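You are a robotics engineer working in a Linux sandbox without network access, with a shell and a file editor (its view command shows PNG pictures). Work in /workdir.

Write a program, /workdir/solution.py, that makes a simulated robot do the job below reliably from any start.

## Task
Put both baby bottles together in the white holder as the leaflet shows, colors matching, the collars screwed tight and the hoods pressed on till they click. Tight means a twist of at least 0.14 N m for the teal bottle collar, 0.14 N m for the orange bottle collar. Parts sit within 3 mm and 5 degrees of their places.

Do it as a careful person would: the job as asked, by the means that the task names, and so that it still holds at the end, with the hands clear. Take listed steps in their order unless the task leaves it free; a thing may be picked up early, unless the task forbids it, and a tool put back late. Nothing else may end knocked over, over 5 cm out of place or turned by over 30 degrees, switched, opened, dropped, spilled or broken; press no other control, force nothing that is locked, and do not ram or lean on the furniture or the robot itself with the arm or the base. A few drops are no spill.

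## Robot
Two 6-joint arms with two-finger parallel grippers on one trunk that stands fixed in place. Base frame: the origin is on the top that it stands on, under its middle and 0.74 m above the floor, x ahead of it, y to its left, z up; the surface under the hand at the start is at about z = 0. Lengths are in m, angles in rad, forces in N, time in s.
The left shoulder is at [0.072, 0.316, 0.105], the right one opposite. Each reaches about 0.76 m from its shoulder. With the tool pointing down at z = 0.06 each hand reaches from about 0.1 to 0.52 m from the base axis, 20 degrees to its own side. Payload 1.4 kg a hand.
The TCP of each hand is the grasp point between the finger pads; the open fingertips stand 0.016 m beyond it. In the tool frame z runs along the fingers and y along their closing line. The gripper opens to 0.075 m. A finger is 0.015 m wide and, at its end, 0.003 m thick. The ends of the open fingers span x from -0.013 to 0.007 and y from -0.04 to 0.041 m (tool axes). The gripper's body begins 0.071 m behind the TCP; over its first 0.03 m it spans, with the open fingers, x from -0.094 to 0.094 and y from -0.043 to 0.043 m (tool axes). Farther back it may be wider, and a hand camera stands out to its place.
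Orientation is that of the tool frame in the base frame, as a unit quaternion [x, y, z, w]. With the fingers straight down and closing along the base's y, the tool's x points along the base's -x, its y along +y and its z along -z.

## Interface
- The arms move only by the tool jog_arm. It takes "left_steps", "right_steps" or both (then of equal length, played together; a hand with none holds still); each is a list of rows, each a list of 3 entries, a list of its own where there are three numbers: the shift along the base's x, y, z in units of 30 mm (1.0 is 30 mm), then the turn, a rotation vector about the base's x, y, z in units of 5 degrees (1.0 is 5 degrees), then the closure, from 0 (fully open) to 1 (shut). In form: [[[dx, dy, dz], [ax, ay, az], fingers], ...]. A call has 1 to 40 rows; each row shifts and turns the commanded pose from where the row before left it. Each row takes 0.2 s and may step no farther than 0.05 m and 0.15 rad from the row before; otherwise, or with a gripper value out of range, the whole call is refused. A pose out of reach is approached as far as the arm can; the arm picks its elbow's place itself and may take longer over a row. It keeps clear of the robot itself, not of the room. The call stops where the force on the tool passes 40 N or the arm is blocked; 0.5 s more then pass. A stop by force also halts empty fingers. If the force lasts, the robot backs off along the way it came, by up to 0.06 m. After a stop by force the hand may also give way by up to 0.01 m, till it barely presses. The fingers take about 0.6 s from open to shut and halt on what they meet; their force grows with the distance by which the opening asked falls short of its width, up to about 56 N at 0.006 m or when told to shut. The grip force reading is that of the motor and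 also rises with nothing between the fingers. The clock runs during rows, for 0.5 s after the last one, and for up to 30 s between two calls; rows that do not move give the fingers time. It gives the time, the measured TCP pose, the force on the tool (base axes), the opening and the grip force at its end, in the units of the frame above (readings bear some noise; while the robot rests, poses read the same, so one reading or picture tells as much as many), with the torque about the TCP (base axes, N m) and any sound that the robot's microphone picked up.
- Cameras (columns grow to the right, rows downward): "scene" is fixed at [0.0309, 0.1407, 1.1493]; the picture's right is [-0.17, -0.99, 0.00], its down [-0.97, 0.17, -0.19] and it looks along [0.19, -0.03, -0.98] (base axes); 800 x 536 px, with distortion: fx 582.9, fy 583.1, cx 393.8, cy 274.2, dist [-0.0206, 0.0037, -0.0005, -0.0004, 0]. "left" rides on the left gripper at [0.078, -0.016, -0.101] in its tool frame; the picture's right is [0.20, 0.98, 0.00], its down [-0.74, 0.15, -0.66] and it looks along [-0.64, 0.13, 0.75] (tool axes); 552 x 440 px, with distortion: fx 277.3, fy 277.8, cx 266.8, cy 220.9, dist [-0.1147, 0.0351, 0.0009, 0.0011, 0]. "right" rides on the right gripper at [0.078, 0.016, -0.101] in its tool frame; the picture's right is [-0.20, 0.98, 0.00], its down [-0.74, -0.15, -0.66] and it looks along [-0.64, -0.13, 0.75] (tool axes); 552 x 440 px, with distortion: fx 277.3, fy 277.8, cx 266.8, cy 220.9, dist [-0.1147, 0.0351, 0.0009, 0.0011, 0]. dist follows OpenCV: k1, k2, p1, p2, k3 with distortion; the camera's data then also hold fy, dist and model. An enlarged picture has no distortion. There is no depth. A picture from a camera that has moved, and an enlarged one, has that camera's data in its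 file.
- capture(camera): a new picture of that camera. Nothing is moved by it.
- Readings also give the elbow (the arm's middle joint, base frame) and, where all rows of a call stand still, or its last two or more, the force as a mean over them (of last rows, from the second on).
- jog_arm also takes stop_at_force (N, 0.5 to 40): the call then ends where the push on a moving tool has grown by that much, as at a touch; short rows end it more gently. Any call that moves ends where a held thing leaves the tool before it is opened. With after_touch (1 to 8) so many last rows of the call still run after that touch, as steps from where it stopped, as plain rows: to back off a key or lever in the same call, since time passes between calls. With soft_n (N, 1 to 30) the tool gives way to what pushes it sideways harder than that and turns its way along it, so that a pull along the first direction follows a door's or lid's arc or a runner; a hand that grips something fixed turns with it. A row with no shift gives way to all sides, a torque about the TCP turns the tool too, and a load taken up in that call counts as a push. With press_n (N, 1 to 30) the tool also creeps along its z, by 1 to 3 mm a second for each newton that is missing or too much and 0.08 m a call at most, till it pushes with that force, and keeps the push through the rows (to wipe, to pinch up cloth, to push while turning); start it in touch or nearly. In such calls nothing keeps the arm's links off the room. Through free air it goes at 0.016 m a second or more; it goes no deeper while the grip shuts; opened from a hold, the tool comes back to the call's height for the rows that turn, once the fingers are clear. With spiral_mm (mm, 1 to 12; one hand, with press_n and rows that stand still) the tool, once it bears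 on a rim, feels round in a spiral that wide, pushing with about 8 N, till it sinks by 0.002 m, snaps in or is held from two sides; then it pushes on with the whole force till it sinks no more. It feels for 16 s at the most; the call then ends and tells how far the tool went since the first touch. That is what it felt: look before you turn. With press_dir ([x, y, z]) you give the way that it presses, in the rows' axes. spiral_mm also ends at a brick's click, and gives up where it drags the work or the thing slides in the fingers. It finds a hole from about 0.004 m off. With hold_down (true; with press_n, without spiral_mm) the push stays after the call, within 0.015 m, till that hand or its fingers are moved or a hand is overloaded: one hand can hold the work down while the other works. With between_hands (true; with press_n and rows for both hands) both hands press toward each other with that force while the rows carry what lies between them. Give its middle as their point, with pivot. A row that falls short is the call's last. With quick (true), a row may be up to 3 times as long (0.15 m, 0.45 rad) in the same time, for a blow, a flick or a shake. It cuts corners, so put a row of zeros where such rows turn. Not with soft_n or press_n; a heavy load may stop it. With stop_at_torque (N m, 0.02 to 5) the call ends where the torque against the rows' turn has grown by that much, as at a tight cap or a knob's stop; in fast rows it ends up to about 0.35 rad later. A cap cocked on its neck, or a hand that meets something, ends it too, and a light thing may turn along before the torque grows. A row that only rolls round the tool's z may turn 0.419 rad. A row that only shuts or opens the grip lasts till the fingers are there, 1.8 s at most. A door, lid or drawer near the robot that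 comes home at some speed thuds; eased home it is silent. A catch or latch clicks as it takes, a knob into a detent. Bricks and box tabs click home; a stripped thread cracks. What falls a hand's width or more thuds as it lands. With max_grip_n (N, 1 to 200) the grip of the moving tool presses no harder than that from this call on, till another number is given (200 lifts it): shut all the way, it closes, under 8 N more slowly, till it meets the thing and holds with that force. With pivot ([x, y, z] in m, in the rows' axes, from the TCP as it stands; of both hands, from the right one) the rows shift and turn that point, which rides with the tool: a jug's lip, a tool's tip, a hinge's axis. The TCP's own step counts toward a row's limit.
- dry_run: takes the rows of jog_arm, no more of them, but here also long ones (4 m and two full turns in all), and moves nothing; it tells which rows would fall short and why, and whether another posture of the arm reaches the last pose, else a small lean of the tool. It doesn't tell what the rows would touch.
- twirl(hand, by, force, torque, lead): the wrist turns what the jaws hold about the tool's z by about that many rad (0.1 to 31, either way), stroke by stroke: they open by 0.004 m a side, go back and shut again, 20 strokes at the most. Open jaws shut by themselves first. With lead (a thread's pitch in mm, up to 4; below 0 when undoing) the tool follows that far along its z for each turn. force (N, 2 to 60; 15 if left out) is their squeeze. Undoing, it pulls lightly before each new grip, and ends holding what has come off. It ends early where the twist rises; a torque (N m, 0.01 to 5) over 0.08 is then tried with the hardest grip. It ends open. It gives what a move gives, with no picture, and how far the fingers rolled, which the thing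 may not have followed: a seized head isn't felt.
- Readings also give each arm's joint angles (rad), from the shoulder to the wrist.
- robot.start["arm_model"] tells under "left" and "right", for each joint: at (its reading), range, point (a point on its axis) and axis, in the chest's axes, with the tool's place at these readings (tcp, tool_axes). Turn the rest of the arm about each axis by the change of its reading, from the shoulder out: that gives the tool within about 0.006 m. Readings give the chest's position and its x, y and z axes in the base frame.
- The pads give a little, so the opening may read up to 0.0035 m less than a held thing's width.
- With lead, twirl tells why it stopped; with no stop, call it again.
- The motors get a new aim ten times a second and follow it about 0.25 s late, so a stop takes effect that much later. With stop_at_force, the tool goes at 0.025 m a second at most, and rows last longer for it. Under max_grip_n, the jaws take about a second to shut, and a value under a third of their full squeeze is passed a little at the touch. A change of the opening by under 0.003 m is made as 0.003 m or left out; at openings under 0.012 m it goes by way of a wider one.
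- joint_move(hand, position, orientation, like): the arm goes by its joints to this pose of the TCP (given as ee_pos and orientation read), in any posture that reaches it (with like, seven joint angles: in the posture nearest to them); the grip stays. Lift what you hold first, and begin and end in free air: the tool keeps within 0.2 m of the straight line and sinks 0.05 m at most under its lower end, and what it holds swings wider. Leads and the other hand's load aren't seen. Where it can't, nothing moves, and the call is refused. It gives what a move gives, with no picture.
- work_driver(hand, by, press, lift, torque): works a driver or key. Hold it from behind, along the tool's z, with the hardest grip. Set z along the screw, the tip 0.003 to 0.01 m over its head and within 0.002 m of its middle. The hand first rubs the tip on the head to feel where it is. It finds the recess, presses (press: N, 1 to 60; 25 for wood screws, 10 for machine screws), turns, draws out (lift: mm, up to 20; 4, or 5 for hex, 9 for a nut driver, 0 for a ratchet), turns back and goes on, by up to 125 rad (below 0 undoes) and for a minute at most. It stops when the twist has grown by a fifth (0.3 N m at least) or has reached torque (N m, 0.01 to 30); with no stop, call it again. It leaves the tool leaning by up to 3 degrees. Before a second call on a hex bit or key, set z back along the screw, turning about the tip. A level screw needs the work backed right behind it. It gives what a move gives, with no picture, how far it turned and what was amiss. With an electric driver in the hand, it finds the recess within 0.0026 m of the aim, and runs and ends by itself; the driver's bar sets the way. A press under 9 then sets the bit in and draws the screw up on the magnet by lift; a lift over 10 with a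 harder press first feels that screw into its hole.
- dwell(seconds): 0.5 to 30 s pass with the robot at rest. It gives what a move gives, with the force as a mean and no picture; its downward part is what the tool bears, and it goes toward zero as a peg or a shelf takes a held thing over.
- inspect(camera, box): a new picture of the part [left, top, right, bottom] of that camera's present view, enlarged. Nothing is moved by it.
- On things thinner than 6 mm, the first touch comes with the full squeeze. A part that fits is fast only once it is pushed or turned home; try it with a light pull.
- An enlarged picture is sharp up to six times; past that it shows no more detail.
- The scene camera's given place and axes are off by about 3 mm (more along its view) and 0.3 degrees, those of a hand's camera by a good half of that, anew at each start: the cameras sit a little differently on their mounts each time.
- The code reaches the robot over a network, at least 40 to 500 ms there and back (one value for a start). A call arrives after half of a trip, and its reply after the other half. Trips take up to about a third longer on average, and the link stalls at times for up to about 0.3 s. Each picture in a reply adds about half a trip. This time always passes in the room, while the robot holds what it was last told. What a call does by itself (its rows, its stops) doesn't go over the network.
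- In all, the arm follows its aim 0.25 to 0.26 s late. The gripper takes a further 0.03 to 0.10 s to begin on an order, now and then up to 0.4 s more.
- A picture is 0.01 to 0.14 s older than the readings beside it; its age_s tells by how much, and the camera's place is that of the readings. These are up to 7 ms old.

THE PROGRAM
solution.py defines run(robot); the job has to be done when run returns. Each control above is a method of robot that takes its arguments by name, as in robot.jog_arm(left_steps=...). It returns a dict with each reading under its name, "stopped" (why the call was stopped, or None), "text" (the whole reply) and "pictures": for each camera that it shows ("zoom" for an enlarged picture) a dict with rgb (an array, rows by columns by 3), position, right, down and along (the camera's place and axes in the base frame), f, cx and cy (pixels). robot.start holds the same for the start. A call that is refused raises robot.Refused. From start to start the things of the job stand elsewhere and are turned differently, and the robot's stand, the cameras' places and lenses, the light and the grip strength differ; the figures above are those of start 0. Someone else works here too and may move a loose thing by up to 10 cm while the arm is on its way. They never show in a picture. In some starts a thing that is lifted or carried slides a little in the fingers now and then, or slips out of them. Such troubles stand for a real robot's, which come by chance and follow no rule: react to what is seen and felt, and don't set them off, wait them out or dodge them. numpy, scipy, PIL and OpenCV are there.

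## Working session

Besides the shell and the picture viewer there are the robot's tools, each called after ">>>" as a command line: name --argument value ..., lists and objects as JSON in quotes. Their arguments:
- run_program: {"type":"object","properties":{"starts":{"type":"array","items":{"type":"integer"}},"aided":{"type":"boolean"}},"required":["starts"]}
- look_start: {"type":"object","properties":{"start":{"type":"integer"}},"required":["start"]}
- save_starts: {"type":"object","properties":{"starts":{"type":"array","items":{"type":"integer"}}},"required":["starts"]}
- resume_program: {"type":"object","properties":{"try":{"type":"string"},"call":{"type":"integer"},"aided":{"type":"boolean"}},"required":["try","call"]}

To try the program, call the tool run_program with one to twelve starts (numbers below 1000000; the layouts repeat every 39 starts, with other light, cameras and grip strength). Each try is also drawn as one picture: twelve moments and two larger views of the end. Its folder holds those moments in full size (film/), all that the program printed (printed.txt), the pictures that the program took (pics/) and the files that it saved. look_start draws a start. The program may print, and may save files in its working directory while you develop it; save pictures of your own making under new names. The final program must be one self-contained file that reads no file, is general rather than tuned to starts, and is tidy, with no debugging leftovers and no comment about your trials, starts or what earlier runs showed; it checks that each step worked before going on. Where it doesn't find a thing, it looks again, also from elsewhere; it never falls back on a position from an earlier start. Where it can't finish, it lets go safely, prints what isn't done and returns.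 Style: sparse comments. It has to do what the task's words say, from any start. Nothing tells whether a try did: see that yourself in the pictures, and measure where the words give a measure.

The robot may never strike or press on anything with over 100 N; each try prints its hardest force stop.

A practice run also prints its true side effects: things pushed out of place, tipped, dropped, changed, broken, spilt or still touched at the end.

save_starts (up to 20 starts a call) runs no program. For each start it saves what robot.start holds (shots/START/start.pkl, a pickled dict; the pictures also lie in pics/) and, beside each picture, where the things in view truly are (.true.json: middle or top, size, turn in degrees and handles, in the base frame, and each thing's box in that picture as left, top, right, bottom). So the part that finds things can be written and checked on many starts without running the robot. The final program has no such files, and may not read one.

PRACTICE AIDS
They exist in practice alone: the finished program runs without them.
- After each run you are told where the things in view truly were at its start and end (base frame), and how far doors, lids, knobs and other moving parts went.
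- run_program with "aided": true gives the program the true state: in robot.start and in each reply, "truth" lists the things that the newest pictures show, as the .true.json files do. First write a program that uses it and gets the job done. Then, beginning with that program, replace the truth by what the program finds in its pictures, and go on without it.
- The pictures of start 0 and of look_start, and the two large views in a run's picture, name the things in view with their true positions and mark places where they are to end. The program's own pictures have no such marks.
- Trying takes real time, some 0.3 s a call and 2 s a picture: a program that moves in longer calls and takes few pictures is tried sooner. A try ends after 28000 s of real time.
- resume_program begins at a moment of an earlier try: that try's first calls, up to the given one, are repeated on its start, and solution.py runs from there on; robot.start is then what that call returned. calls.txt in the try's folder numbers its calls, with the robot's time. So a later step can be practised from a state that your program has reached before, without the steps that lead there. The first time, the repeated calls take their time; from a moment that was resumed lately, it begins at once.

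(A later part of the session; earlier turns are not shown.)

```bash
cd /workdir && sed -n 1380,1810p solution.py
```

```text
        """Free postures from which the hand's camera sees the points, and the camera's places."""
        found = np.vstack([self.glances(arm, points.mean(0), near, far) for _ in range(5)])
        _, Q, eyes = np.split(found[np.argsort(found[:, 0])][:800], [1, 7], 1)
        clear = np.flatnonzero(self.room(arm, floor)(Q) > 0.025)[:80] if len(Q) else []
        clear = [i for i in clear if self.hidden(arm.side, eyes[i], target, Q[i])(points).mean() < 0.3]
        return Q[clear], eyes[clear]

    def calibrate(self, arm, views=6):
        """Look at the holder from well spread postures, above all parts, to learn the arm's true geometry."""
        points, floor = carry(self.cal.holder(), Holder().edges(UP)[::6, :3]), max(p.shape.height for p in self.parts)
        Q, used, good = self.viewpoints(arm, points, 0.22, 0.45, floor=floor)[0], [], 0
        while len(Q) > len(used) and good < views and len(used) < good + 4:
            novelty = np.min([np.linalg.norm((Q - q) * [1, 1, 1, 1, 1, 0.5], axis=1) for q in used or [self.joints(arm)]], 0)
            used.append(Q[np.argmax(novelty if used else -novelty)])
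            self.travel(arm, used[-1], 0.03, floor=floor)
            good += bool(self.look_at_holder(arm.side, 0.012 if good else 0.045, True))
        return good >= 3


# High postures out of the scene camera's way, drawn in or stretched out.
ASIDE = np.array([[swing, *shape] for shape in (HOME[1:], [0.4, 0.6, 0.8, 1.57, 0]) for swing in (HOME[0], -1.35, -2.0, 0.0)])


def overlap(a, b):
    a, b = a.astype(np.float32), b.astype(np.float32)
    return cv2.intersectConvexConvex(a, b)[0] > 0.4 * min(cv2.contourArea(a), cv2.contourArea(b))


class Sighting:
    """A pose that a chart suggests for a part; odd attitudes, long moves, far places and those found empty count against it."""

    def __init__(self, chart, holder, part, share, length, seen, T, usual):
        clear, middle = part.kind == 'bottle', carry(T, part.level * UP)
        refuted = sum(np.linalg.norm(middle - p) < 0.015 and T[:3, 2] @ z > 0.9 for p, z in part.refuted)
        odd = (not usual) + (part.last is not None and np.linalg.norm((middle - part.last)[:2]) > 0.16)
        self.part, self.name, self.T, self.middle, self.hull = part, part.name, T, middle, chart.hull(carry(T, part.outline()))
        remote = 1 + (np.linalg.norm(middle - holder[:3, 3]) / 0.55) ** 4
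        self.whole = part.kind != 'vent' or chart.tube_ends(T)
        self.worth = length * max(share - (0.33 if clear else 0.5), 0) ** 2 * 0.4 ** odd * 0.3 ** (refuted + (self.whole is False)) / remote
        self.sure = share > (0.53 if clear else 0.74) + 0.08 * odd + 0.3 * max(0.85 - seen, 0) and not refuted


class Scout(Rig):
    """Finds the holder, the parts and what stands in the way."""
    # Tint, width of its patch, reach and step of the search in mm, and headings tried.
    FURNITURE = {'holder': (Holder(), WHITE, 110, 72, 4, range(0, 360, 8)), 'stand': (STAND, GREEN, 100, 90, 4, range(0, 180, 4))}

    def __init__(self, robot):
        super().__init__(robot)
        self.shares, self.leaflets, self.pegs, self.clutter, self.guesses, self.missed = {}, [], [], [], [], []
        self.risen, self.calibrated, self.astray, self.table, self.stand = False, False, False, None, None

    def park(self, *arms):
        for arm in arms or self.arms.values():
            self.travel(arm, HOME)

    def clear_view(self, points):
        """Move the arms to where they hide the fewest of the points from the scene camera."""
        eye = self.lens['scene'].T[:3, 3]
        for arm in self.arms.values():
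            hides = [shaded(eye, np.c_[arm.balls(q)] + [0, 0, 0, 0.015], points).sum() for q in ASIDE]
            self.travel(arm, ASIDE[np.argmin(hides + 1000 * (self.room(arm)(ASIDE) < 0.025))])

    def rise(self):
        """Lift both hands from the shoulder, clear of whatever stands on the table."""
        self.risen = True
        for arm in self.arms.values():
            q = self.joints(arm)
            high = q - [0, 0.45, 0, 0, 0, 0]
            if stopped := self.follow(arm, np.vstack([between(q, high, 0.01), between(high, HOME, 0.01)])):
                raise Trouble(f'stopped on the way ({stopped})')

    def chart(self, camera, boxes, chart=None):
        for box in boxes:
            view = self.picture(camera, box)
            chart = chart or Chart(camera, view.T[:3, 3])
            chart.add(view, self.body(camera, pad=0.015))
        return chart

    def read_leaflets(self, camera):
        """Note the leaflets that the camera shows, each unless it has been seen much better."""
        view = self.picture(camera)
        paper = cv2.GaussianBlur((papery(view) - 0.3) * view.past(self.body(camera)), (0, 0), 3)
        starts = placed(*np.mgrid[0.2:0.8:0.02, -1.1:1.1:0.025, -0.4:0.5:0.2].reshape(3, -1))
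        score, away = LEAFLET.fill(view, paper, starts), lambda i: np.linalg.norm(starts[:, :2, 3] - starts[i, :2, 3], axis=1)
        for _ in range(3):
            near, found = away(np.argmax(score)) < 0.3, []
            for _ in range(5):
                i = np.argmax(score - 9 * ~near)
                score[away(i) < 0.03] = -9
                fit = self.fit(view, LEAFLET, inv(view.T) @ starts[i], loose(starts[i], 25, 2, 9, 0.3, False))
                found.append((fit.quality + LEAFLET.fill(view, paper, (view.T @ fit.T)[None])[0], view.T @ fit.T))
            score[near] = -9
            worth, T = max(found, key=lambda f: f[0])
            if worth > max([1.25 if abs(T[1, 3]) < 0.5 else 1.05] + [w - 0.1 for w, known in self.leaflets if gap(known, T)[0] < 0.4]):
                self.leaflets = [(w, known) for w, known in self.leaflets if gap(known, T)[0] >= 0.4] + [(worth, flat(T))]
        self.furnish()

    def leaflet_ahead(self):
        return any(abs(T[1, 3]) < 0.5 for _, T in self.leaflets)

    def seek_leaflet(self):
        """Look for it with the hands' cameras, keeping above its height."""
        for arm in self.arms.values():
            if not self.leaflet_ahead():
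                for q in self.viewpoints(arm, np.array([[0.48, -0.1 * arm.kin.s, 0.08]]), 0.38, 0.7, floor=0.27)[0][:1]:
                    self.travel(arm, q, floor=0.27)
                    self.read_leaflets(arm.side)
                    self.travel(arm, HOME, floor=0.27)

    def read_furniture(self, chart):
        for _, T in self.leaflets:
            chart.cover(chart.hull(carry(T, np.vstack([LEAFLET.corners, [[0.193, y, 0] for y in (-0.21, 0.21)]]))), 3)
        for name, (shape, tint, size, reach, step, turns) in self.FURNITURE.items():
            if self.shares.get(name, 0) < 0.78:
                for share, _, seen, T in chart.match(shape, tint, np.eye(4), size, reach, step, np.radians(turns), self.rng, 4)[:1]:
                    if name == 'holder':
                        share = float(share > 0.35 and self.try_holder(chart.camera, flat(T), share * seen > 0.85))
                    if share > self.shares.get(name, 0.55):
                        self.shares[name] = share
                        if name == 'stand':
                            self.stand = flat(T)
                            self.pegs = [carry(self.stand, [[0.045 * end, 0, 0], [0.1 * end, 0, 0]]) for end in (-1, 1)]
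        around = np.mgrid[-8:9:4, -8:9:4, 25:46:20].reshape(3, -1).T / 1000
        self.pegs = [pair for pair in self.pegs if not any(chart.plain(p + around) for p in pair)]
        if self.holder_found:
            chart.cover(chart.hull(np.vstack([self.holder_corners(), self.holder_corners() * [1, 1, 0]])), 2)

    def move_holder(self, T):
        change = T @ inv(self.cal.holder())
        self.cal.loosen(12, T)
        for stack in self.stacks:
            if stack.members:
                stack.rest(change @ stack.T)

    def try_holder(self, camera, T, plain):
        """Take the holder to be at T if there is room for it and it is plain to see, or an enlarged picture bears it out."""
        before = self.cal.holder()
        if min(b.distance(carry(T, Holder().edges(UP)[:, :3])).min() for b in FIXTURES) < -0.015:
            return False
        self.move_holder(T)
        if good := bool(plain or self.look_at_holder(camera, 0.04, True)):
            self.holder_found = True
        else:
            self.move_holder(before)
        return good

    def vacant(self, part, T):
        """Whether the part could be at T without reaching into the robot, the holder or another part."""
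        blocks = FIXTURES + [b for p in self.parts if p.T is not None and p.hand is None for b in p.blocks()]
        return all(b.distance(carry(T, part.balls()[:, :3])).min() > -0.002 for b in blocks + [self.holder_block()])

    def sightings(self, chart):
        """The sightings of the missing parts that explain most without one covering another, and the rest."""
        wanted, seen = [part.name for part in self.missing()], []
        for part in {part.name: part for part in self.missing()}.values():
            size, reach = {'vent': (25, 54), 'bottle': (56, 45)}.get(part.kind, (2000 * part.shape.radius, 18))
            for k, rest in enumerate(part.attitudes()):
                for found in chart.match(part.shape, part.tint, rest, size, reach, 3, np.radians(range(0, 360, 15)), self.rng):
                    seen += [Sighting(chart, self.cal.holder(), part, *found, k == 0)] * self.vacant(part, found[-1])
        seen, best = [s for s in seen if s.worth > 0], []
        for s in [s for s in seen if any(o.name != s.name and o.worth > 1.1 * s.worth and overlap(o.hull, s.hull) for o in seen)]:
            s.worth, s.sure = s.worth / 2, False
        for s in [s for s in seen if s.part.kind == 'teat']:
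            s.sure &= not any(o.part.kind == 'bottle' and o.worth > 0.5 and overlap(o.hull, s.hull) for o in seen)
        for _ in range(60):
            chosen = []
            for s in sorted(seen, key=lambda s: -s.worth * self.rng.uniform(0.3, 1)):
                if sum(c.name == s.name for c in chosen) < wanted.count(s.name) and not any(overlap(s.hull, c.hull) for c in chosen):
                    chosen.append(s)
            best = max(best, chosen, key=lambda some: sum(s.worth for s in some))
        rest = [s for s in seen if not any(overlap(s.hull, c.hull) for c in best)]
        for s in best:
            s.sure &= not any(rival.name == s.name and rival.sure and rival.worth > 0.6 * s.worth for rival in rest)
        return best, rest

    def distinct(self, sighting):
        """The vents differ only in length: one whose end is hidden is told by the other being known."""
        return sighting.whole or sighting.whole is None and sum(part.kind == 'vent' for part in self.missing()) == 1

    def adopt(self, sighting):
        for part in [part for part in self.missing() if part.name == sighting.name][:1]:
            if self.vacant(part, sighting.T):
                part.rest(sighting.T)
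                part.cov = loose(part.T, 4, 1, 4, 0.5)
                return part

    def verify(self, arm, guess):
        """Adopt a doubtful sighting if an enlarged picture bears it out."""
        if part := self.distinct(guess) and self.adopt(guess):
            if not self.see(self.close_up(arm.side, [part], 0.025), part, loose(part.T, 7, 4, 8, 7), 0.66):
                part.T = None

    def read(self, chart, overhead=False):
        """Take from a chart what is still missing."""
        chart.colour()
        self.read_furniture(chart)
        large = chart.clutter(90)
        solids = [carry(self.where(p), p.outline()) for p in self.parts if p.T is not None] + [b.corners() for b in FIXTURES[2:]]
        for outline in large + tuple(map(chart.hull, solids)):
            chart.cover(outline, 3)
        if self.calibrated:
            chosen, rest = self.sightings(chart)
            for sighting in sorted(chosen, key=lambda s: not s.whole):
                chart.cover(sighting.hull, 10)
                self.adopt(sighting) if sighting.sure and self.distinct(sighting) else rest.append(sighting)
            self.guesses += rest
        if overhead:
            self.clutter = []
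            if self.stand is not None:
                chart.cover(chart.hull(carry(self.stand, np.vstack([STAND.corners, STAND.corners + 0.04 * UP]))), 8)
            for outline in large + chart.clutter(14):
                (x, y), size, angle = cv2.minAreaRect(1000 * chart.at_height(outline[:, 0], 0)[:, :2].astype(np.float32))
                half = np.r_[np.array(size) / 2000, min(min(size) / 700, 0.2)]
                self.clutter.append(Block(placed(x / 1000, y / 1000, np.radians(angle)), half))
        chart.shed()
        self.furnish()

    def furnish(self):
        """List the obstacles, less those guessed at where a part or the robot turned out to be."""
        solid = [carry(p.T, p.balls()[:, :3]) for p in self.parts if p.T is not None and p.hand is None]
        solid = np.vstack(solid + [b.T[:3, 3] + [0, y, 0] for b in FIXTURES for y in (-0.08, 0, 0.08)])
        guessed = self.clutter + [post(*p[:2], 0.012, 0.047) for pair in self.pegs for p in pair]
        self.others = [b for b in guessed if b.distance(solid).min() > 0] + self.stand_blocks()
        for _, T in self.leaflets:
            self.others += [Block(T @ pose(rot([0, 0.52, 0]), [0.075, 0, 0.136]), [0.007, 0.217, 0.155]),
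                            Block(T @ standing([0.14, 0, 0.06]), [0.055, 0.21, 0.06])]

    def stand_blocks(self):
        return [] if self.stand is None else [Block(lifted(self.stand, -0.01), [0.135, 0.034, 0.016])]

    def afloat(self, part):
        """How far the part is seen above what it rests on, which is the arm's error of height at that spot."""
        P = carry(part.T, part.outline())
        grounds = [self.holder_block()] + self.stand_blocks()
        return np.clip(min(P[:, 2].min(), *(b.distance(P).min() for b in grounds)), -0.012, 0.006)

    def overview(self):
        """Chart the table from the scene camera, swinging the arms aside for as long as something is missing."""
        lens, chart = self.lens['scene'], None
        tiles = [[int(v) for v in np.array([x, y, x + 0.53, y + 0.53]) * ([lens.w, lens.h] * 2)] for x in (0, 0.47) for y in (0, 0.47)]
        unseen = np.mgrid[0.1:0.66:0.03, -0.66:0.67:0.03, 0:1].reshape(3, -1).T
        for look in range(3):
            self.clear_view(unseen[lens.inside(lens.project(unseen))])
            chart = self.chart('scene', tiles, chart)
            self.read_leaflets('scene')
            unseen = unseen[sample(chart.known.astype(np.float32), chart.project(unseen)[None])[0] < 0.5] if len(unseen) else unseen
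            if look or not self.calibrated:
                self.read(chart, True)
                furnished = self.leaflet_ahead() and min(self.shares.get(name, 0) for name in self.FURNITURE) > 0.7
                if furnished and not (self.calibrated and self.missing()):
                    break
        self.park()
        self.table = chart
        self.seek_leaflet()

    def peer(self, spot):
        """Chart the table round a spot with a hand's camera, aslant from above."""
        points = spot + np.mgrid[-1:2, -1:2, 0:1].reshape(3, -1).T * 0.06
        arm = self.arm_for(spot)
        Q, eyes = self.viewpoints(arm, points, 0.3, 0.55)
        if len(Q):
            self.park(self.partner(arm))
            self.travel(arm, Q[np.argmin(np.abs(unit(eyes - spot)[:, 2] - 0.85) + self.rng.uniform(0, 0.1, len(Q)))])
            known = len(self.guesses)
            self.read(self.chart(arm.side, [self.frame(arm.side, points, 0.13)]))
            for guess in sorted(self.guesses[known:], key=lambda s: -s.worth)[:2]:
                self.verify(arm, guess)

    def comb(self, done):
        """Peer at doubtful sightings first, then where missing parts last were, then where the scene camera saw least."""
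        spots = np.mgrid[0.08:0.6:0.22, -0.77:0.8:0.22, 0:1].reshape(3, -1).T
        around = self.table.project(spots[:, None] + np.mgrid[-5:6, -5:6, 0:1].reshape(3, -1).T * 0.022)
        unseen = 1 - sample(self.table.known.astype(np.float32), around).mean(1)
        spots = [spots[i] for i in np.argsort(np.abs(spots[:, 1]) - unseen) if self.table.on_table(spots[i])]
        visited = []
        while not done():
            wanted = [part.kind for part in self.missing()]
            hints = [s.middle for s in sorted(self.guesses, key=lambda s: -s.worth) if s.part.kind in wanted and self.vacant(s.part, s.T)][:6]
            hints += [part.last for part in self.missing() if part.last is not None]
            fresh = [p * [1, 1, 0] for p in hints + spots if all(np.linalg.norm((p - q)[:2]) > 0.04 for q in visited)]
            if not fresh:
                return
            visited.append(fresh[0])
            self.peer(fresh[0])

    def holder_from_above(self):
        self.clear_view(carry(self.cal.holder(), Holder().edges(UP)[::8, :3]))
        return self.look_at_holder('scene', 0.03)

    def check_holder(self):
        """Look for the holder anew unless it is seen in its place or, with bottles in it, was not missed there."""
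        self.cal.loosen(2)
        doubtful, self.astray = self.astray or not any(stack.members for stack in self.stacks), False
        if self.holder_found and (self.holder_from_above() or not doubtful):
            return
        self.shares.pop('holder', None)
        self.overview()
        self.comb(lambda: 'holder' in self.shares)
        if 'holder' not in self.shares:
            raise Trouble('the holder is not to be seen')
        self.holder_from_above()

    def survey(self):
        """Find the holder, calibrate the arms on it, and find all parts whose place is not known."""
        self.guesses = []
        if not self.risen:
            self.rise()
        self.check_holder()
        if not self.calibrated:
            for arm in self.arms.values():
                self.park(self.partner(arm))
                if not self.calibrate(arm):
                    self.park(arm)
                    self.cal, self.holder_found = Calibration(self.arms, self.cal.mounts), False
                    raise Trouble(f'the {arm.side} camera does not find the holder')
            self.holder_from_above()
            self.calibrated, self.shares = True, {'holder': 1.0}
        self.check_table()
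        if any(len(part.refuted) > 1 for part in self.missing()):
            self.forget()
        if self.missing():
            self.overview()
            self.comb(lambda: not self.missing())
            for sighting in sorted(self.guesses, key=lambda s: -s.worth):
                self.adopt(sighting)
            self.furnish()

    def forget(self):
        """Give up the places of all loose parts, since one may have been taken for another."""
        for part in self.loose_parts():
            part.lose(part.T)

    def check_table(self):
        """Forget the loose parts that the scene camera shows to be gone, each once at most; true if there are none."""
        parts = [part for part in self.loose_parts() if part not in self.missed]
        view = self.close_up('scene', parts, 0.03) if parts else None
        fits = [self.fit(view, p.shape, inv(view.T) @ p.T, loose(p.T, 4, 2, 3, 0.5), p) for p in parts]
        gone = [p for p, fit in zip(parts, fits) if fit.quality < 0.3 and fit.seen > 0.8]
        for part in gone:
            part.lose(part.T)
        self.missed += gone
        return not gone


HEADINGS = np.radians(np.arange(0, 360, 10))
SPINS = placed(0, 0, HEADINGS)


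class Seat:
    """Where a part is to go, how high above that it is lined up, and what it goes onto."""

    def __init__(self, T, rise, under=()):
        self.T, self.rise, self.under = T, rise, list(under)


class Plan:
    """A hold on a part, an arm, the tool's lean from the part's axis and, if the part has to be set down on the way, where."""

    def __init__(self, score, hold=None, arm=None, lean=0.0, relay=None):
        self.score, self.hold, self.arm, self.lean, self.relay = score, hold, arm, lean, relay


class Planner(Scout):
    """Chooses grips. Scores below zero mean no way, those of one and more a comfortable way."""

    def ease(self, arm, T, rise, blocks, opening, daring=0.0):
        """Scores of tool poses T (..., 4, 4) that are reached from straight above."""
        Q, free = arm.solve(np.stack([lifted(T.reshape(-1, 4, 4), z) for z in np.linspace(0, rise, 4)], 1))
        free = np.where(np.abs(np.diff(Q, axis=1)).max((1, 2)) < 1.0, free.min(1), -1)
        score = np.full(len(free), -1.0)
        if (ok := (free > 0.04) & (T[..., 2, 2].ravel() < 0.1)).any():
            clear = clearance(arm, Q[ok].reshape(-1, 6), blocks + [self.partner(arm).parked], None, opening, None, 3).reshape(-1, 4).min(1)
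            clear = np.maximum(clear, 0.3 * (clear + daring))
            score[ok] = np.where(clear > 0.001, np.minimum(clear / 0.012, 1) * np.minimum(free[ok] / 0.25, 1) ** 0.5
                                 + 0.1 * np.minimum(free[ok], 0.6) + 2 * np.minimum(clear, 0.03), -1)
        return score.reshape(T.shape[:-2]) * arm.trust(T)

    def ways_to_take(self, arm, part, lean, T=None):
        """Scores and tool poses for gripping the part where it is or, more coarsely, at poses T of one attitude."""
        coarse = T is not None
        T = T if coarse else part.T
        first = T.reshape(-1, 4, 4)[0]
        rolls = np.array([0]) if coarse else np.arange(-5, 6) * 0.15
        upright = abs(first[2, 2]) > 0.8
        tools = T[..., None, :, :] @ part.grasp(HEADINGS[::4 if coarse else 1] if upright else np.pi * (lean < 0) + rolls, lean)
        if part.hold.aside and not part.hold.skew and not -0.2 < lean < 0.6:
            return -np.ones(tools.shape[:-2]), tools
        true = tools if coarse else lifted(tools, -self.afloat(part))
        score = self.ease(arm, true, part.headroom(first), self.blocks([part]), part.span, part.daring)
        return score * (1 if upright else 1 - 0.6 * np.abs(rolls)), tools

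    def ways_to_put(self, arm, part, seat, grip):
        """Scores and part poses for seating the part with the tool at grip in its frame."""
        poses = seat.T @ SPINS
        rise = max(seat.rise, part.headroom(seat.T))
        return self.ease(arm, poses @ grip, rise, self.blocks([part, *seat.under]), part.span), poses

    def sight(self, part, lean):
        """How well the hand's camera sees a part held at that lean meet its place."""
        if part.kind == 'bottle':
            return np.interp(lean, [0.4, 0.55 if part.level > 0.1 else 0.9, 1.0], [1, 0.9, 0.3])
        return 1 - 0.1 * abs(lean - 0.6)

    def grips(self, part, hold, score, leans):
        part.use(hold)
        found = [Plan(score(arm, lean), hold, arm, lean) for arm in self.arms.values() for lean in np.radians(leans)]
        return sorted((g for g in found if g.score > 0), key=lambda g: -g.score)

    def plan(self, part, seat):
        """The best plan; where there is none, the hand may come closer to things than it should."""
        for part.daring in (0.0, 0.007, 0.012):
            if (plan := self.best_plan(part, seat)).arm:
                break
        return plan

    def best_plan(self, part, seat):
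        take = lambda arm, lean: self.ways_to_take(arm, part, lean)[0].max()
        put = lambda arm, lean: self.ways_to_put(arm, part, seat, part.grasp(0.0, lean))[0].max() * self.sight(part, lean)
        leans = np.arange(-60, 91, 10) if part.T[2, 2] > 0.8 else np.arange(-140, 141, 10)
        takes, puts = self.grips(part, part.holds[0], take, leans), self.grips(part, part.holds[0], put, np.arange(0, 91, 10))
        plans = [Plan(0)] + [Plan(min(a.score, b.score) + 0.1 * (a.score + b.score), a.hold, a.arm, a.lean)
                             for a in takes for b in puts if (a.arm, a.lean) == (b.arm, b.lean)]
        for hold in part.holds:
            if max(p.score for p in plans) < hold.merit - 0.05 and puts:
                plans += self.relays(part, self.grips(part, hold, take, leans), puts)
        part.use(part.holds[0])
        return max(plans, key=lambda p: p.score)

    def free_spots(self, part, R):
        """Poses on the table, well clear of all else, for the part turned about the vertical from R."""
```

```bash
cd /workdir && sed -n 1810,2226p solution.py
```

```text
        """Poses on the table, well clear of all else, for the part turned about the vertical from R."""
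        spots = self.rng.uniform([0.12, -0.5, 0], [0.45, 0.5, 2 * np.pi], (600, 3))
        T = placed(*spots.T) @ part.on_table(R)
        P = part.balls()[:, :3] @ np.swapaxes(T[:, :3, :3], 1, 2) + T[:, None, :3, 3]
        clear = np.min([b.distance(P).min(1) for b in self.blocks([part]) + FIXTURES], 0)
        return T[(clear > 0.03) & self.table.bare(P).all(1)][:120]

    def relays(self, part, takes, puts):
        """Plans that set the part down where a better grip can be had."""
        plans = []

        def there(g):
            part.use(g.hold)
            return np.minimum(g.score, self.ways_to_take(g.arm, part, g.lean, T)[0].max(1))

        for R in [R for R in part.rests() if R[2, 2] > 0.8 or part.T[2, 2] < 0.8]:
            T, upright = self.free_spots(part, R), R[2, 2] > 0.8
            if len(T) == 0 or not takes:
                continue
            second = np.max([there(g) for g in puts if (0.3 < g.lean < 0.75 if upright else g.lean > 0.8)] or [-np.ones(len(T))], 0)
            far = np.linalg.norm(T[:, :3, 3] - self.cal.holder()[:3, 3], axis=1)
            for g in takes[:10]:
                score = np.minimum(there(g), second) * g.hold.merit * (0.9 - 0.1 * far)
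                plans.append(Plan(score.max(), g.hold, g.arm, g.lean, T[np.argmax(score)]))
        return plans

    def circling(self, arm, part, T, lean, skip):
        """Joint readings of grips all round the part at T, which of them are free, and the trust in them."""
        tools = T @ part.grasp(np.radians(np.arange(0, 360, 5)), lean)
        Q, free = arm.solve(tools)
        free = free > 0.06
        if free.any():
            free[free] = clearance(arm, Q[free], self.blocks(skip) + [self.partner(arm).parked], None, 0.075) > 0.005
        return Q, free, arm.trust(tools)

    def sweep(self, stack, collar, T):
        """Arm, lean and falling headings of the best stroke round the collar."""
        options = []
        for arm in self.arms.values():
            for lean in np.radians([0, 5, 10, 15, 20, 30, 40]):
                Q, free, trust = self.circling(arm, collar, T, lean, stack.members)
                linked = np.tile(free & np.roll(free, -1) & (np.abs(np.roll(Q, -1, 0) - Q).max(1) < 0.25), 2)
                length, first = max((np.argmin(linked[i:i + len(Q)]), i) for i in range(len(Q)))
                spare = max(length - 32, 0) // 2
                headings = np.radians(5 * (first + np.arange(length - spare, spare - 1, -1)))
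                options.append((min(length, 26) * (1 - abs(lean - 0.2)) * trust[(first + length // 2) % len(Q)] ** 0.5, arm, lean, headings))
        score, *best = max(options, key=lambda o: o[0])
        if score < 0.5:
            raise Trouble(f'no room to turn the {collar.name}')
        return best

    def stiffest(self, stack, hood):
        """Arm, lean and heading of the grip that loads the soft wrist least when it pushes the hood down."""
        options = []
        for arm in self.arms.values():
            for lean in np.radians(np.arange(0, 45, 5)):
                Q, free, trust = self.circling(arm, hood, hood.T, lean, stack.members)
                strain = np.linalg.norm(arm.levers(Q)[:, 3:], axis=1) + 0.1 * np.maximum(0.2 - arm.freedom(Q), 0)
                strain -= 0.02 * np.log(trust)
                options += [(strain[i], arm, lean, np.radians(5 * i)) for i in np.flatnonzero(free)]
        if not options:
            raise Trouble(f'no room to press the {hood.name}')
        return min(options, key=lambda o: o[0])[1:]


class Hands(Planner):
    """Takes parts, keeps track of them in the fingers and sets them down."""

    def spot(self, arm, part):
        """Find a loose part where it was thought to be."""
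        wide = loose(part.T, 7, 5, 8, 7)
        if self.see(self.close_up(arm.side, [part], 0.025), part, wide):
            return
        part.refute()
        raise Trouble(f'the {part.name} is not where it was')

    def take(self, arm, part, lean):
        self.park(self.partner(arm))
        self.fingers(arm, part.span)
        for attempt in range(3):
            score, tools = self.ways_to_take(arm, part, lean)
            if score.max() < 0:
                raise Trouble(f'no way to grip the {part.name}')
            near = np.array([gap(T, self.tool(arm))[1] for T in tools]) * min(attempt, 1)
            tool, rise = tools[np.argmax(np.where(score > 0, score - near, -9))], part.headroom(part.T)
            arm.aim, (far, turned) = tool, gap(lifted(tool, rise), self.tool(arm))
            if attempt and far < 0.015 and turned < 0.2:
                break
            self.travel(arm, arm.solve(lifted(tool, rise))[0], floor=carry(part.T, part.outline())[:, 2].max())
            self.spot(arm, part)
        if not self.check_table():
            raise Trouble('a part has been moved')
        self.line(arm, lifted(tool, rise))
        self.line(arm, lifted(tool, 0.016))
        if not self.lower(arm, tool):
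            raise Trouble(f'the fingers do not get round the {part.name}')
        self.settle(arm, tool, 0.001)
        self.fingers(arm, 0, part.hold.squeeze)
        if not -0.006 - 1.3 * part.hold.give < arm.opening - part.width < 0.005:
            part.cov = loose(part.T, 6, 2, 10, 3)
            raise Trouble(f'missed the {part.name}')
        self.attach(arm, part)
        self.line(arm, lifted(self.tool(arm), rise))
        self.watch(arm, part)

    def attach(self, arm, part):
        """The fingers centre the part and square its axis to the closing line."""
        part.hand, part.T, part.cov = arm, inv(self.tool(arm)) @ part.T, part.spread(4, 4, 4, 12, 8)
        if not part.hold.aside:
            middle, z = carry(part.T, part.level * UP) * [1, 0, 1], unit(part.T[:3, 2] * [1, 0, 1])
            part.T = pose(np.stack([np.cross([0, 1, 0], z), [0, 1, 0], z], 1), middle - part.level * z)
            part.cov = part.spread(1.2, 0.5, 1.2, 0.7, 1.5)

    def watch(self, arm, part, view=None):
        """Make sure of the held part, which may have slid in the fingers."""
        if arm.opening < 0.005:
            self.dropped(part)
        view = view or self.close_up(arm.side, [part], 0.02)
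        part.cov = part.cov + part.spread(0.4, 0.1, 0.4, 0.2, 0.7)
        roll = 1.5 + 800 * part.hold.give
        if not any(self.see(view, part, part.spread(mm, 0.7, mm, roll, 2 * mm), least) for mm, least in ((4, 0.6), (10, 0.35))):
            raise Trouble(f'the {part.name} does not show in the fingers')

    def bring(self, arm, part, seat):
        """Carry the held part to hang above the seat; gives its axes there."""
        self.park(self.partner(arm))
        score, poses = self.ways_to_put(arm, part, seat, inv(part.T))
        if score.max() < 0:
            raise Trouble(f'no way to set the {part.name} down')
        T = poses[np.argmax(score)]
        arm.aim = T @ inv(part.T)
        self.travel(arm, arm.solve(lifted(arm.aim, seat.rise))[0], speed=0.7)
        return T[:3, :3]

    def let_go(self, arm, part):
        if arm.opening < 0.005:
            self.dropped(part)
        part.rest(self.where(part))
        part.cov = loose(part.T, 3, 1.5, 4, 2)
        self.fingers(arm, part.span)
        self.line(arm, lifted(self.tool(arm), part.headroom(part.T)))

    def set_down(self, arm, part, T):
        """Leave the held part on the table at T."""
        axes = self.bring(arm, part, Seat(T, 0.03))
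        self.watch(arm, part)
        self.line(arm, pose(axes, T[:3, 3] + 0.018 * UP) @ inv(part.T))
        self.lower(arm, pose(axes, T[:3, 3] + 0.001 * UP) @ inv(part.T))
        self.let_go(arm, part)

    def set_aside(self, arm, part):
        """Leave the held part at a free spot nearby, standing if that can be done."""
        options, here = [], self.where(part)[:3, 3]
        for k, R in enumerate(part.rests() + [self.where(part)[:3, :3]]):
            for T in self.free_spots(part, R)[:40]:
                score = self.ways_to_put(arm, part, Seat(T, 0.03), inv(part.T))[0].max()
                if score > 0:
                    options.append((score - 2 * k - np.linalg.norm(T[:3, 3] - here), T))
        if not options:
            raise Trouble(f'no room for the {part.name}')
        T = max(options, key=lambda o: o[0])[1]
        axes = self.bring(arm, part, Seat(T, 0.03))
        self.lower(arm, pose(axes, T[:3, 3] + 0.001 * UP) @ inv(part.T))
        self.let_go(arm, part)


class Job(Hands):
    # Heights above its place at which a part is first lined up, looked at again and let go.
    APPROACH = {'bottle': (0.045, 0.034, 0.001), 'vent': (None, 0.035, 0.011), 'teat': (0.025, 0.014, 0.001),
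                'collar': (0.06, 0.022, 0.0), 'hood': (0.055, 0.02, 0.0)}
    TIGHT, PATIENCE = 0.2, 20

    def seat(self, part, stack):
        if not stack.members:
            stack.T = self.cal.holder() @ standing([stack.x, 0, stack.FLOOR])
        return Seat(stack.above(stack.height(part)), self.APPROACH[part.kind][0] or part.shape.height + 0.005, stack.members)

    def see_stack(self, view, stack):
        stack.steady()
        return self.see(view, stack, loose(stack.T, 4, 1, 0, 1), 0.33)

    def line_up(self, arm, part, stack):
        """Look at the held part and at its place."""
        view = self.close_up(arm.side, [part] + [stack] * bool(stack.members), 0.02)
        self.watch(arm, part, view)
        there = self.see_stack(view, stack) if stack.members else None
        for camera in (arm.side, 'scene'):
            if there is None:
                self.cal.loosen(1)
                there = self.look_at_holder(camera)
        if there is False:
            self.astray = True
            raise Trouble(f'the place of the {part.name} is not where it was')
        if part.kind == 'collar' and self.see(view, stack.top(), stack.top().spread(3, 3, 3, 5, 5), 0.4) is False:
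            stack.take_off()
            raise Trouble(f'the teat is gone from the {stack.colour} bottle')

    def agrees(self, part, T, within, degrees):
        miss = carry(self.where(part), part.level * UP) - carry(T, part.level * UP)
        return np.hypot(*miss[:2]) < within and abs(miss[2]) < 0.7 * within and self.where(part)[2, 2] > np.cos(np.radians(degrees))

    def place(self, arm, part, stack):
        _, near, drop = self.APPROACH[part.kind]
        axes = self.bring(arm, part, self.seat(part, stack))
        tool = lambda z, x=0, y=0: pose(axes, self.seat(part, stack).T[:3, 3] + axes @ [x, y, z]) @ inv(part.T)
        self.line_up(arm, part, stack)
        self.line(arm, tool(self.seat(part, stack).rise - 0.004))
        for aside in 0.002 * np.array([[0, 0], [1, 0], [-1, 0], [0, 1], [0, -1]]):
            self.line(arm, tool(near))
            self.line_up(arm, part, stack)
            self.settle(arm, tool(near - 0.003, *aside), 0.001)
            if self.lower(arm, tool(drop, *aside)):
                self.see(self.close_up(arm.side, [part], 0.02), part, part.spread(4, 0.7, 4, 1.5, 12), 0.6)
                if self.agrees(part, lifted(self.seat(part, stack).T, drop), 0.005, 3 if part.kind == 'collar' else 6):
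                    return self.let_go(arm, part)
            part.cov = part.cov + part.spread(1.5, 0.3, 1.5, 0.7, 4)
        self.line(arm, tool(self.seat(part, stack).rise))
        raise Trouble(f'the {part.name} does not go down')

    def sits(self, arm, part, stack):
        """Whether the part is seen to be in its place, from where the hand is or from elsewhere."""
        for attempt in range(3):
            part.T, part.cov = self.seat(part, stack).T, part.spread(1.2, 1.2, 0.7, 1, 1)
            if attempt:
                Q, _ = self.viewpoints(arm, carry(part.T, part.outline()[-28:]), 0.16, 0.3, part)
                if len(Q):
                    self.travel(arm, self.rng.choice(Q))
            view = self.close_up(arm.side, [part, stack] if stack.members else [part], 0.02)
            if stack.members and self.see_stack(view, stack):
                part.T = self.seat(part, stack).T
            if self.see(view, part, part.spread(4, 4, 5, 9, 9)):
                if self.agrees(part, self.seat(part, stack).T, 0.0045, 4.5):
                    return True
                if attempt:
                    return False
        part.lose(part.T)
        return False

    def mount(self, step):
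        """Put one part of this step in its place, the one that is easiest to get there."""
        options, self.heard = [], ''
        pairs = [(p, s) for s in self.stacks if len(s.members) == step for p in self.parts if p.name == s.parts[step].name and not p.seated]
        for part, stack in pairs:
            if part.T is None and self.sits(self.arm_for(self.cal.holder()[:3, 3]), part, stack):
                return stack.add(part)
        for part, stack in pairs:
            if part.T is not None and not any(plan.score > 0.9 for plan, _, _ in options):
                options.append((self.plan(part, self.seat(part, stack)), part, stack))
        if not options:
            self.forget()
            raise Trouble(f'a {self.stacks[0].parts[step].kind} is not to be found')
        plan, part, stack = max(options, key=lambda o: o[0].score)
        if not (arm := plan.arm):
            part.refute()
            raise Trouble(f'no way to get the {part.name} to its place')
        part.use(plan.hold)
        self.take(arm, part, plan.lean)
        if plan.relay is not None:
            return self.set_down(arm, part, plan.relay)
        self.place(arm, part, stack)
        if not self.sits(arm, part, stack):
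            raise Trouble(f'the {part.name} does not sit right')
        stack.add(part)

    def straddle(self, arm, stack, grip):
        """Bring the open fingers round the stack's top; grip gives their pose from the stack as last seen."""
        self.park(self.partner(arm))
        self.fingers(arm, 0.075)
        arm.aim = grip()
        hovers = lifted(arm.aim, 0.04) @ pose(rot(np.arange(0, 0.7, 0.1)[:, None] * [0, -1, 0]), np.zeros(3))
        Q, free = arm.solve(hovers)
        self.travel(arm, Q[np.argmax(np.minimum(free, 0.08))])
        if not self.see_stack(self.close_up(arm.side, [stack], 0.02), stack):
            self.astray = True
            raise Trouble(f'the {stack.colour} bottle does not show')
        self.line(arm, lifted(grip(), 0.003))
        self.settle(arm, grip(), 0.001)
        return hovers[np.argmax(np.minimum(free, 0.08))]

    def clamp(self, arm, part, force):
        self.fingers(arm, 0, force)
        if abs(arm.opening - part.width) > 0.006:
            raise Trouble(f'missed the {part.name}')

    def stroke(self, arm, part, poses, push):
        """Grip the part and turn it through the poses while pushing it down; gives the twist felt at the end."""
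        self.settle(arm, poses[0], 0.0015)
        self.clamp(arm, part, min(2 * push + 8, 52))
        Q = arm.solve(poses)[0]
        pressed = arm.leaning(Q, push)
        stopped = self.follow(arm, np.array([Q[0], pressed[0]]), 0.2) or self.follow(arm, pressed, 0.75)
        twist = self.now[arm.side + '_torque'][2]
        if not stopped:
            self.follow(arm, np.array([pressed[-1], Q[-1]]), 0.2)
        self.fingers(arm, 0.075)
        if stopped:
            raise Trouble(f'stopped while turning the {part.name} ({stopped})')
        return twist

    def sunk(self, arm, stack, part):
        """How far the part is seen to lie below the height at which it was set on the stack."""
        view = self.close_up(arm.side, [stack], 0.02)
        stack.members[part] = z = stack.height(part) - stack.TRAVEL / 2
        stack.steady()
        part.cov = part.spread(2, 2, 3, 1, 1)
        if self.see(view, part, part.spread(4, 4, 5, 3, 3)):
            return stack.FLOOR + z + stack.TRAVEL / 2 - part.T[2, 3]

    def screw(self, stack):
        """Turn the collar stroke by stroke. Pressed onto the holder the bottle holds still, and it slips before the thread can strip."""
        collar = stack.top()
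        frame = lambda turned: stack.above(stack.height(collar) - 0.006 - min(turned * stack.PITCH / (2 * np.pi), stack.TRAVEL))
        arm, lean, headings = self.sweep(stack, collar, frame(7))
        poses = lambda: np.array([frame(stack.turned + headings[0] - h) @ collar.grasp(h, lean) for h in headings])
        middle, twists, push = len(headings) // 2, [], 14
        hover = self.straddle(arm, stack, lambda: poses()[middle])
        self.glide(arm, poses()[middle::-1], 0.9)
        while True:
            twists.append(self.stroke(arm, collar, poses(), push))
            stack.turned += headings[0] - headings[-1]
            if stack.turned < 10 or stack.running is None:
                stack.running = min(np.median(twists), 0.15)
            tight = stack.turned > 11 and twists[-1] - stack.running > self.TIGHT
            if tight or stack.turned > 36:
                break
            push = min(push + 4 * (stack.turned > 11.5), 30)
            self.glide(arm, poses()[::-1], 1.0)
        self.glide(arm, poses()[:middle - 1:-1], 0.9)
        self.line(arm, hover)
        sunk = self.sunk(arm, stack, collar)
        stack.members[collar] = stack.height(collar) - stack.TRAVEL
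        stack.steady()
        if max(twists) - stack.running < 0.15 or sunk is not None and sunk < 0.002:
            stack.turned = 0.0
            raise Trouble(f'the {collar.name} does not screw down tight')
        stack.fast.add(collar)

    def press(self, stack):
        """Grip the hood and push it down harder and harder till it clicks."""
        hood = stack.top()
        arm, lean, heading = self.stiffest(stack, hood)
        hover = self.straddle(arm, stack, lambda: stack.above(stack.height(hood)) @ hood.grasp(heading, lean))
        self.clamp(arm, hood, 48)
        aim = q = self.joints(arm)
        for force in range(10, 60, 5):
            if 'snap' in self.heard or self.now[arm.side + '_force'][2] > 35:
                break
            last, aim = aim, arm.leaning(q, force)
            if self.follow(arm, np.array([last, aim]), 0.2):
                aim = self.joints(arm)
                break
        self.follow(arm, np.array([aim, self.joints(arm)]), 0.2)
        self.fingers(arm, 0.075)
        self.line(arm, hover)
        if 'snap' not in self.heard:
            raise Trouble(f'the {hood.name} does not click')
        stack.members[hood] -= 0.0015
        stack.fast.add(hood)

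    def advance(self):
        """Do the next thing that the leaflet shows; false when there is none."""
        for arm in self.arms.values():
            arm.aim = None
        for stack in self.stacks:
            for part in list(stack.members)[-1:]:
                if part.kind in ('collar', 'hood') and part not in stack.fast:
                    (self.screw if part.kind == 'collar' else self.press)(stack)
                    return True
        step = min(len(stack.members) for stack in self.stacks)
        if step < 5:
            self.mount(step)
        return step < 5

    def free_hands(self):
        for arm in self.arms.values():
            part = self.held(arm)
            if part and arm.opening > 0.005:
                self.set_aside(arm, part)
            elif part:
                part.lose(self.where(part))
            self.fingers(arm, 0.075)

    def undone(self):
        out = []
        for stack in self.stacks:
            out += [f'the {part.name} is not on the {stack.colour} side' for part in stack.parts[len(stack.members):]]
            out += [f'the {part.name} is not fast' for part in stack.members if part.kind in ('collar', 'hood') and part not in stack.fast]
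        return out

    def retire(self):
        for _ in range(3):
            try:
                self.free_hands()
                return self.park()
            except Exception as trouble:
                print('Trouble:', trouble)

    def work(self):
        for _ in range(self.PATIENCE):
            try:
                if self.astray:
                    self.check_holder()
                self.free_hands()
                self.survey()
                while self.advance():
                    pass
                break
            except Exception as trouble:
                print('Trouble:', trouble)
                for arm in self.arms.values():
                    arm.failed, arm.aim = arm.failed + [arm.aim] * (arm.aim is not None), None
        self.retire()
        print('Not done: ' + '; '.join(self.undone()) if self.undone() else 'Both bottles are together.')


def run(robot):
    Job(robot).work()
```

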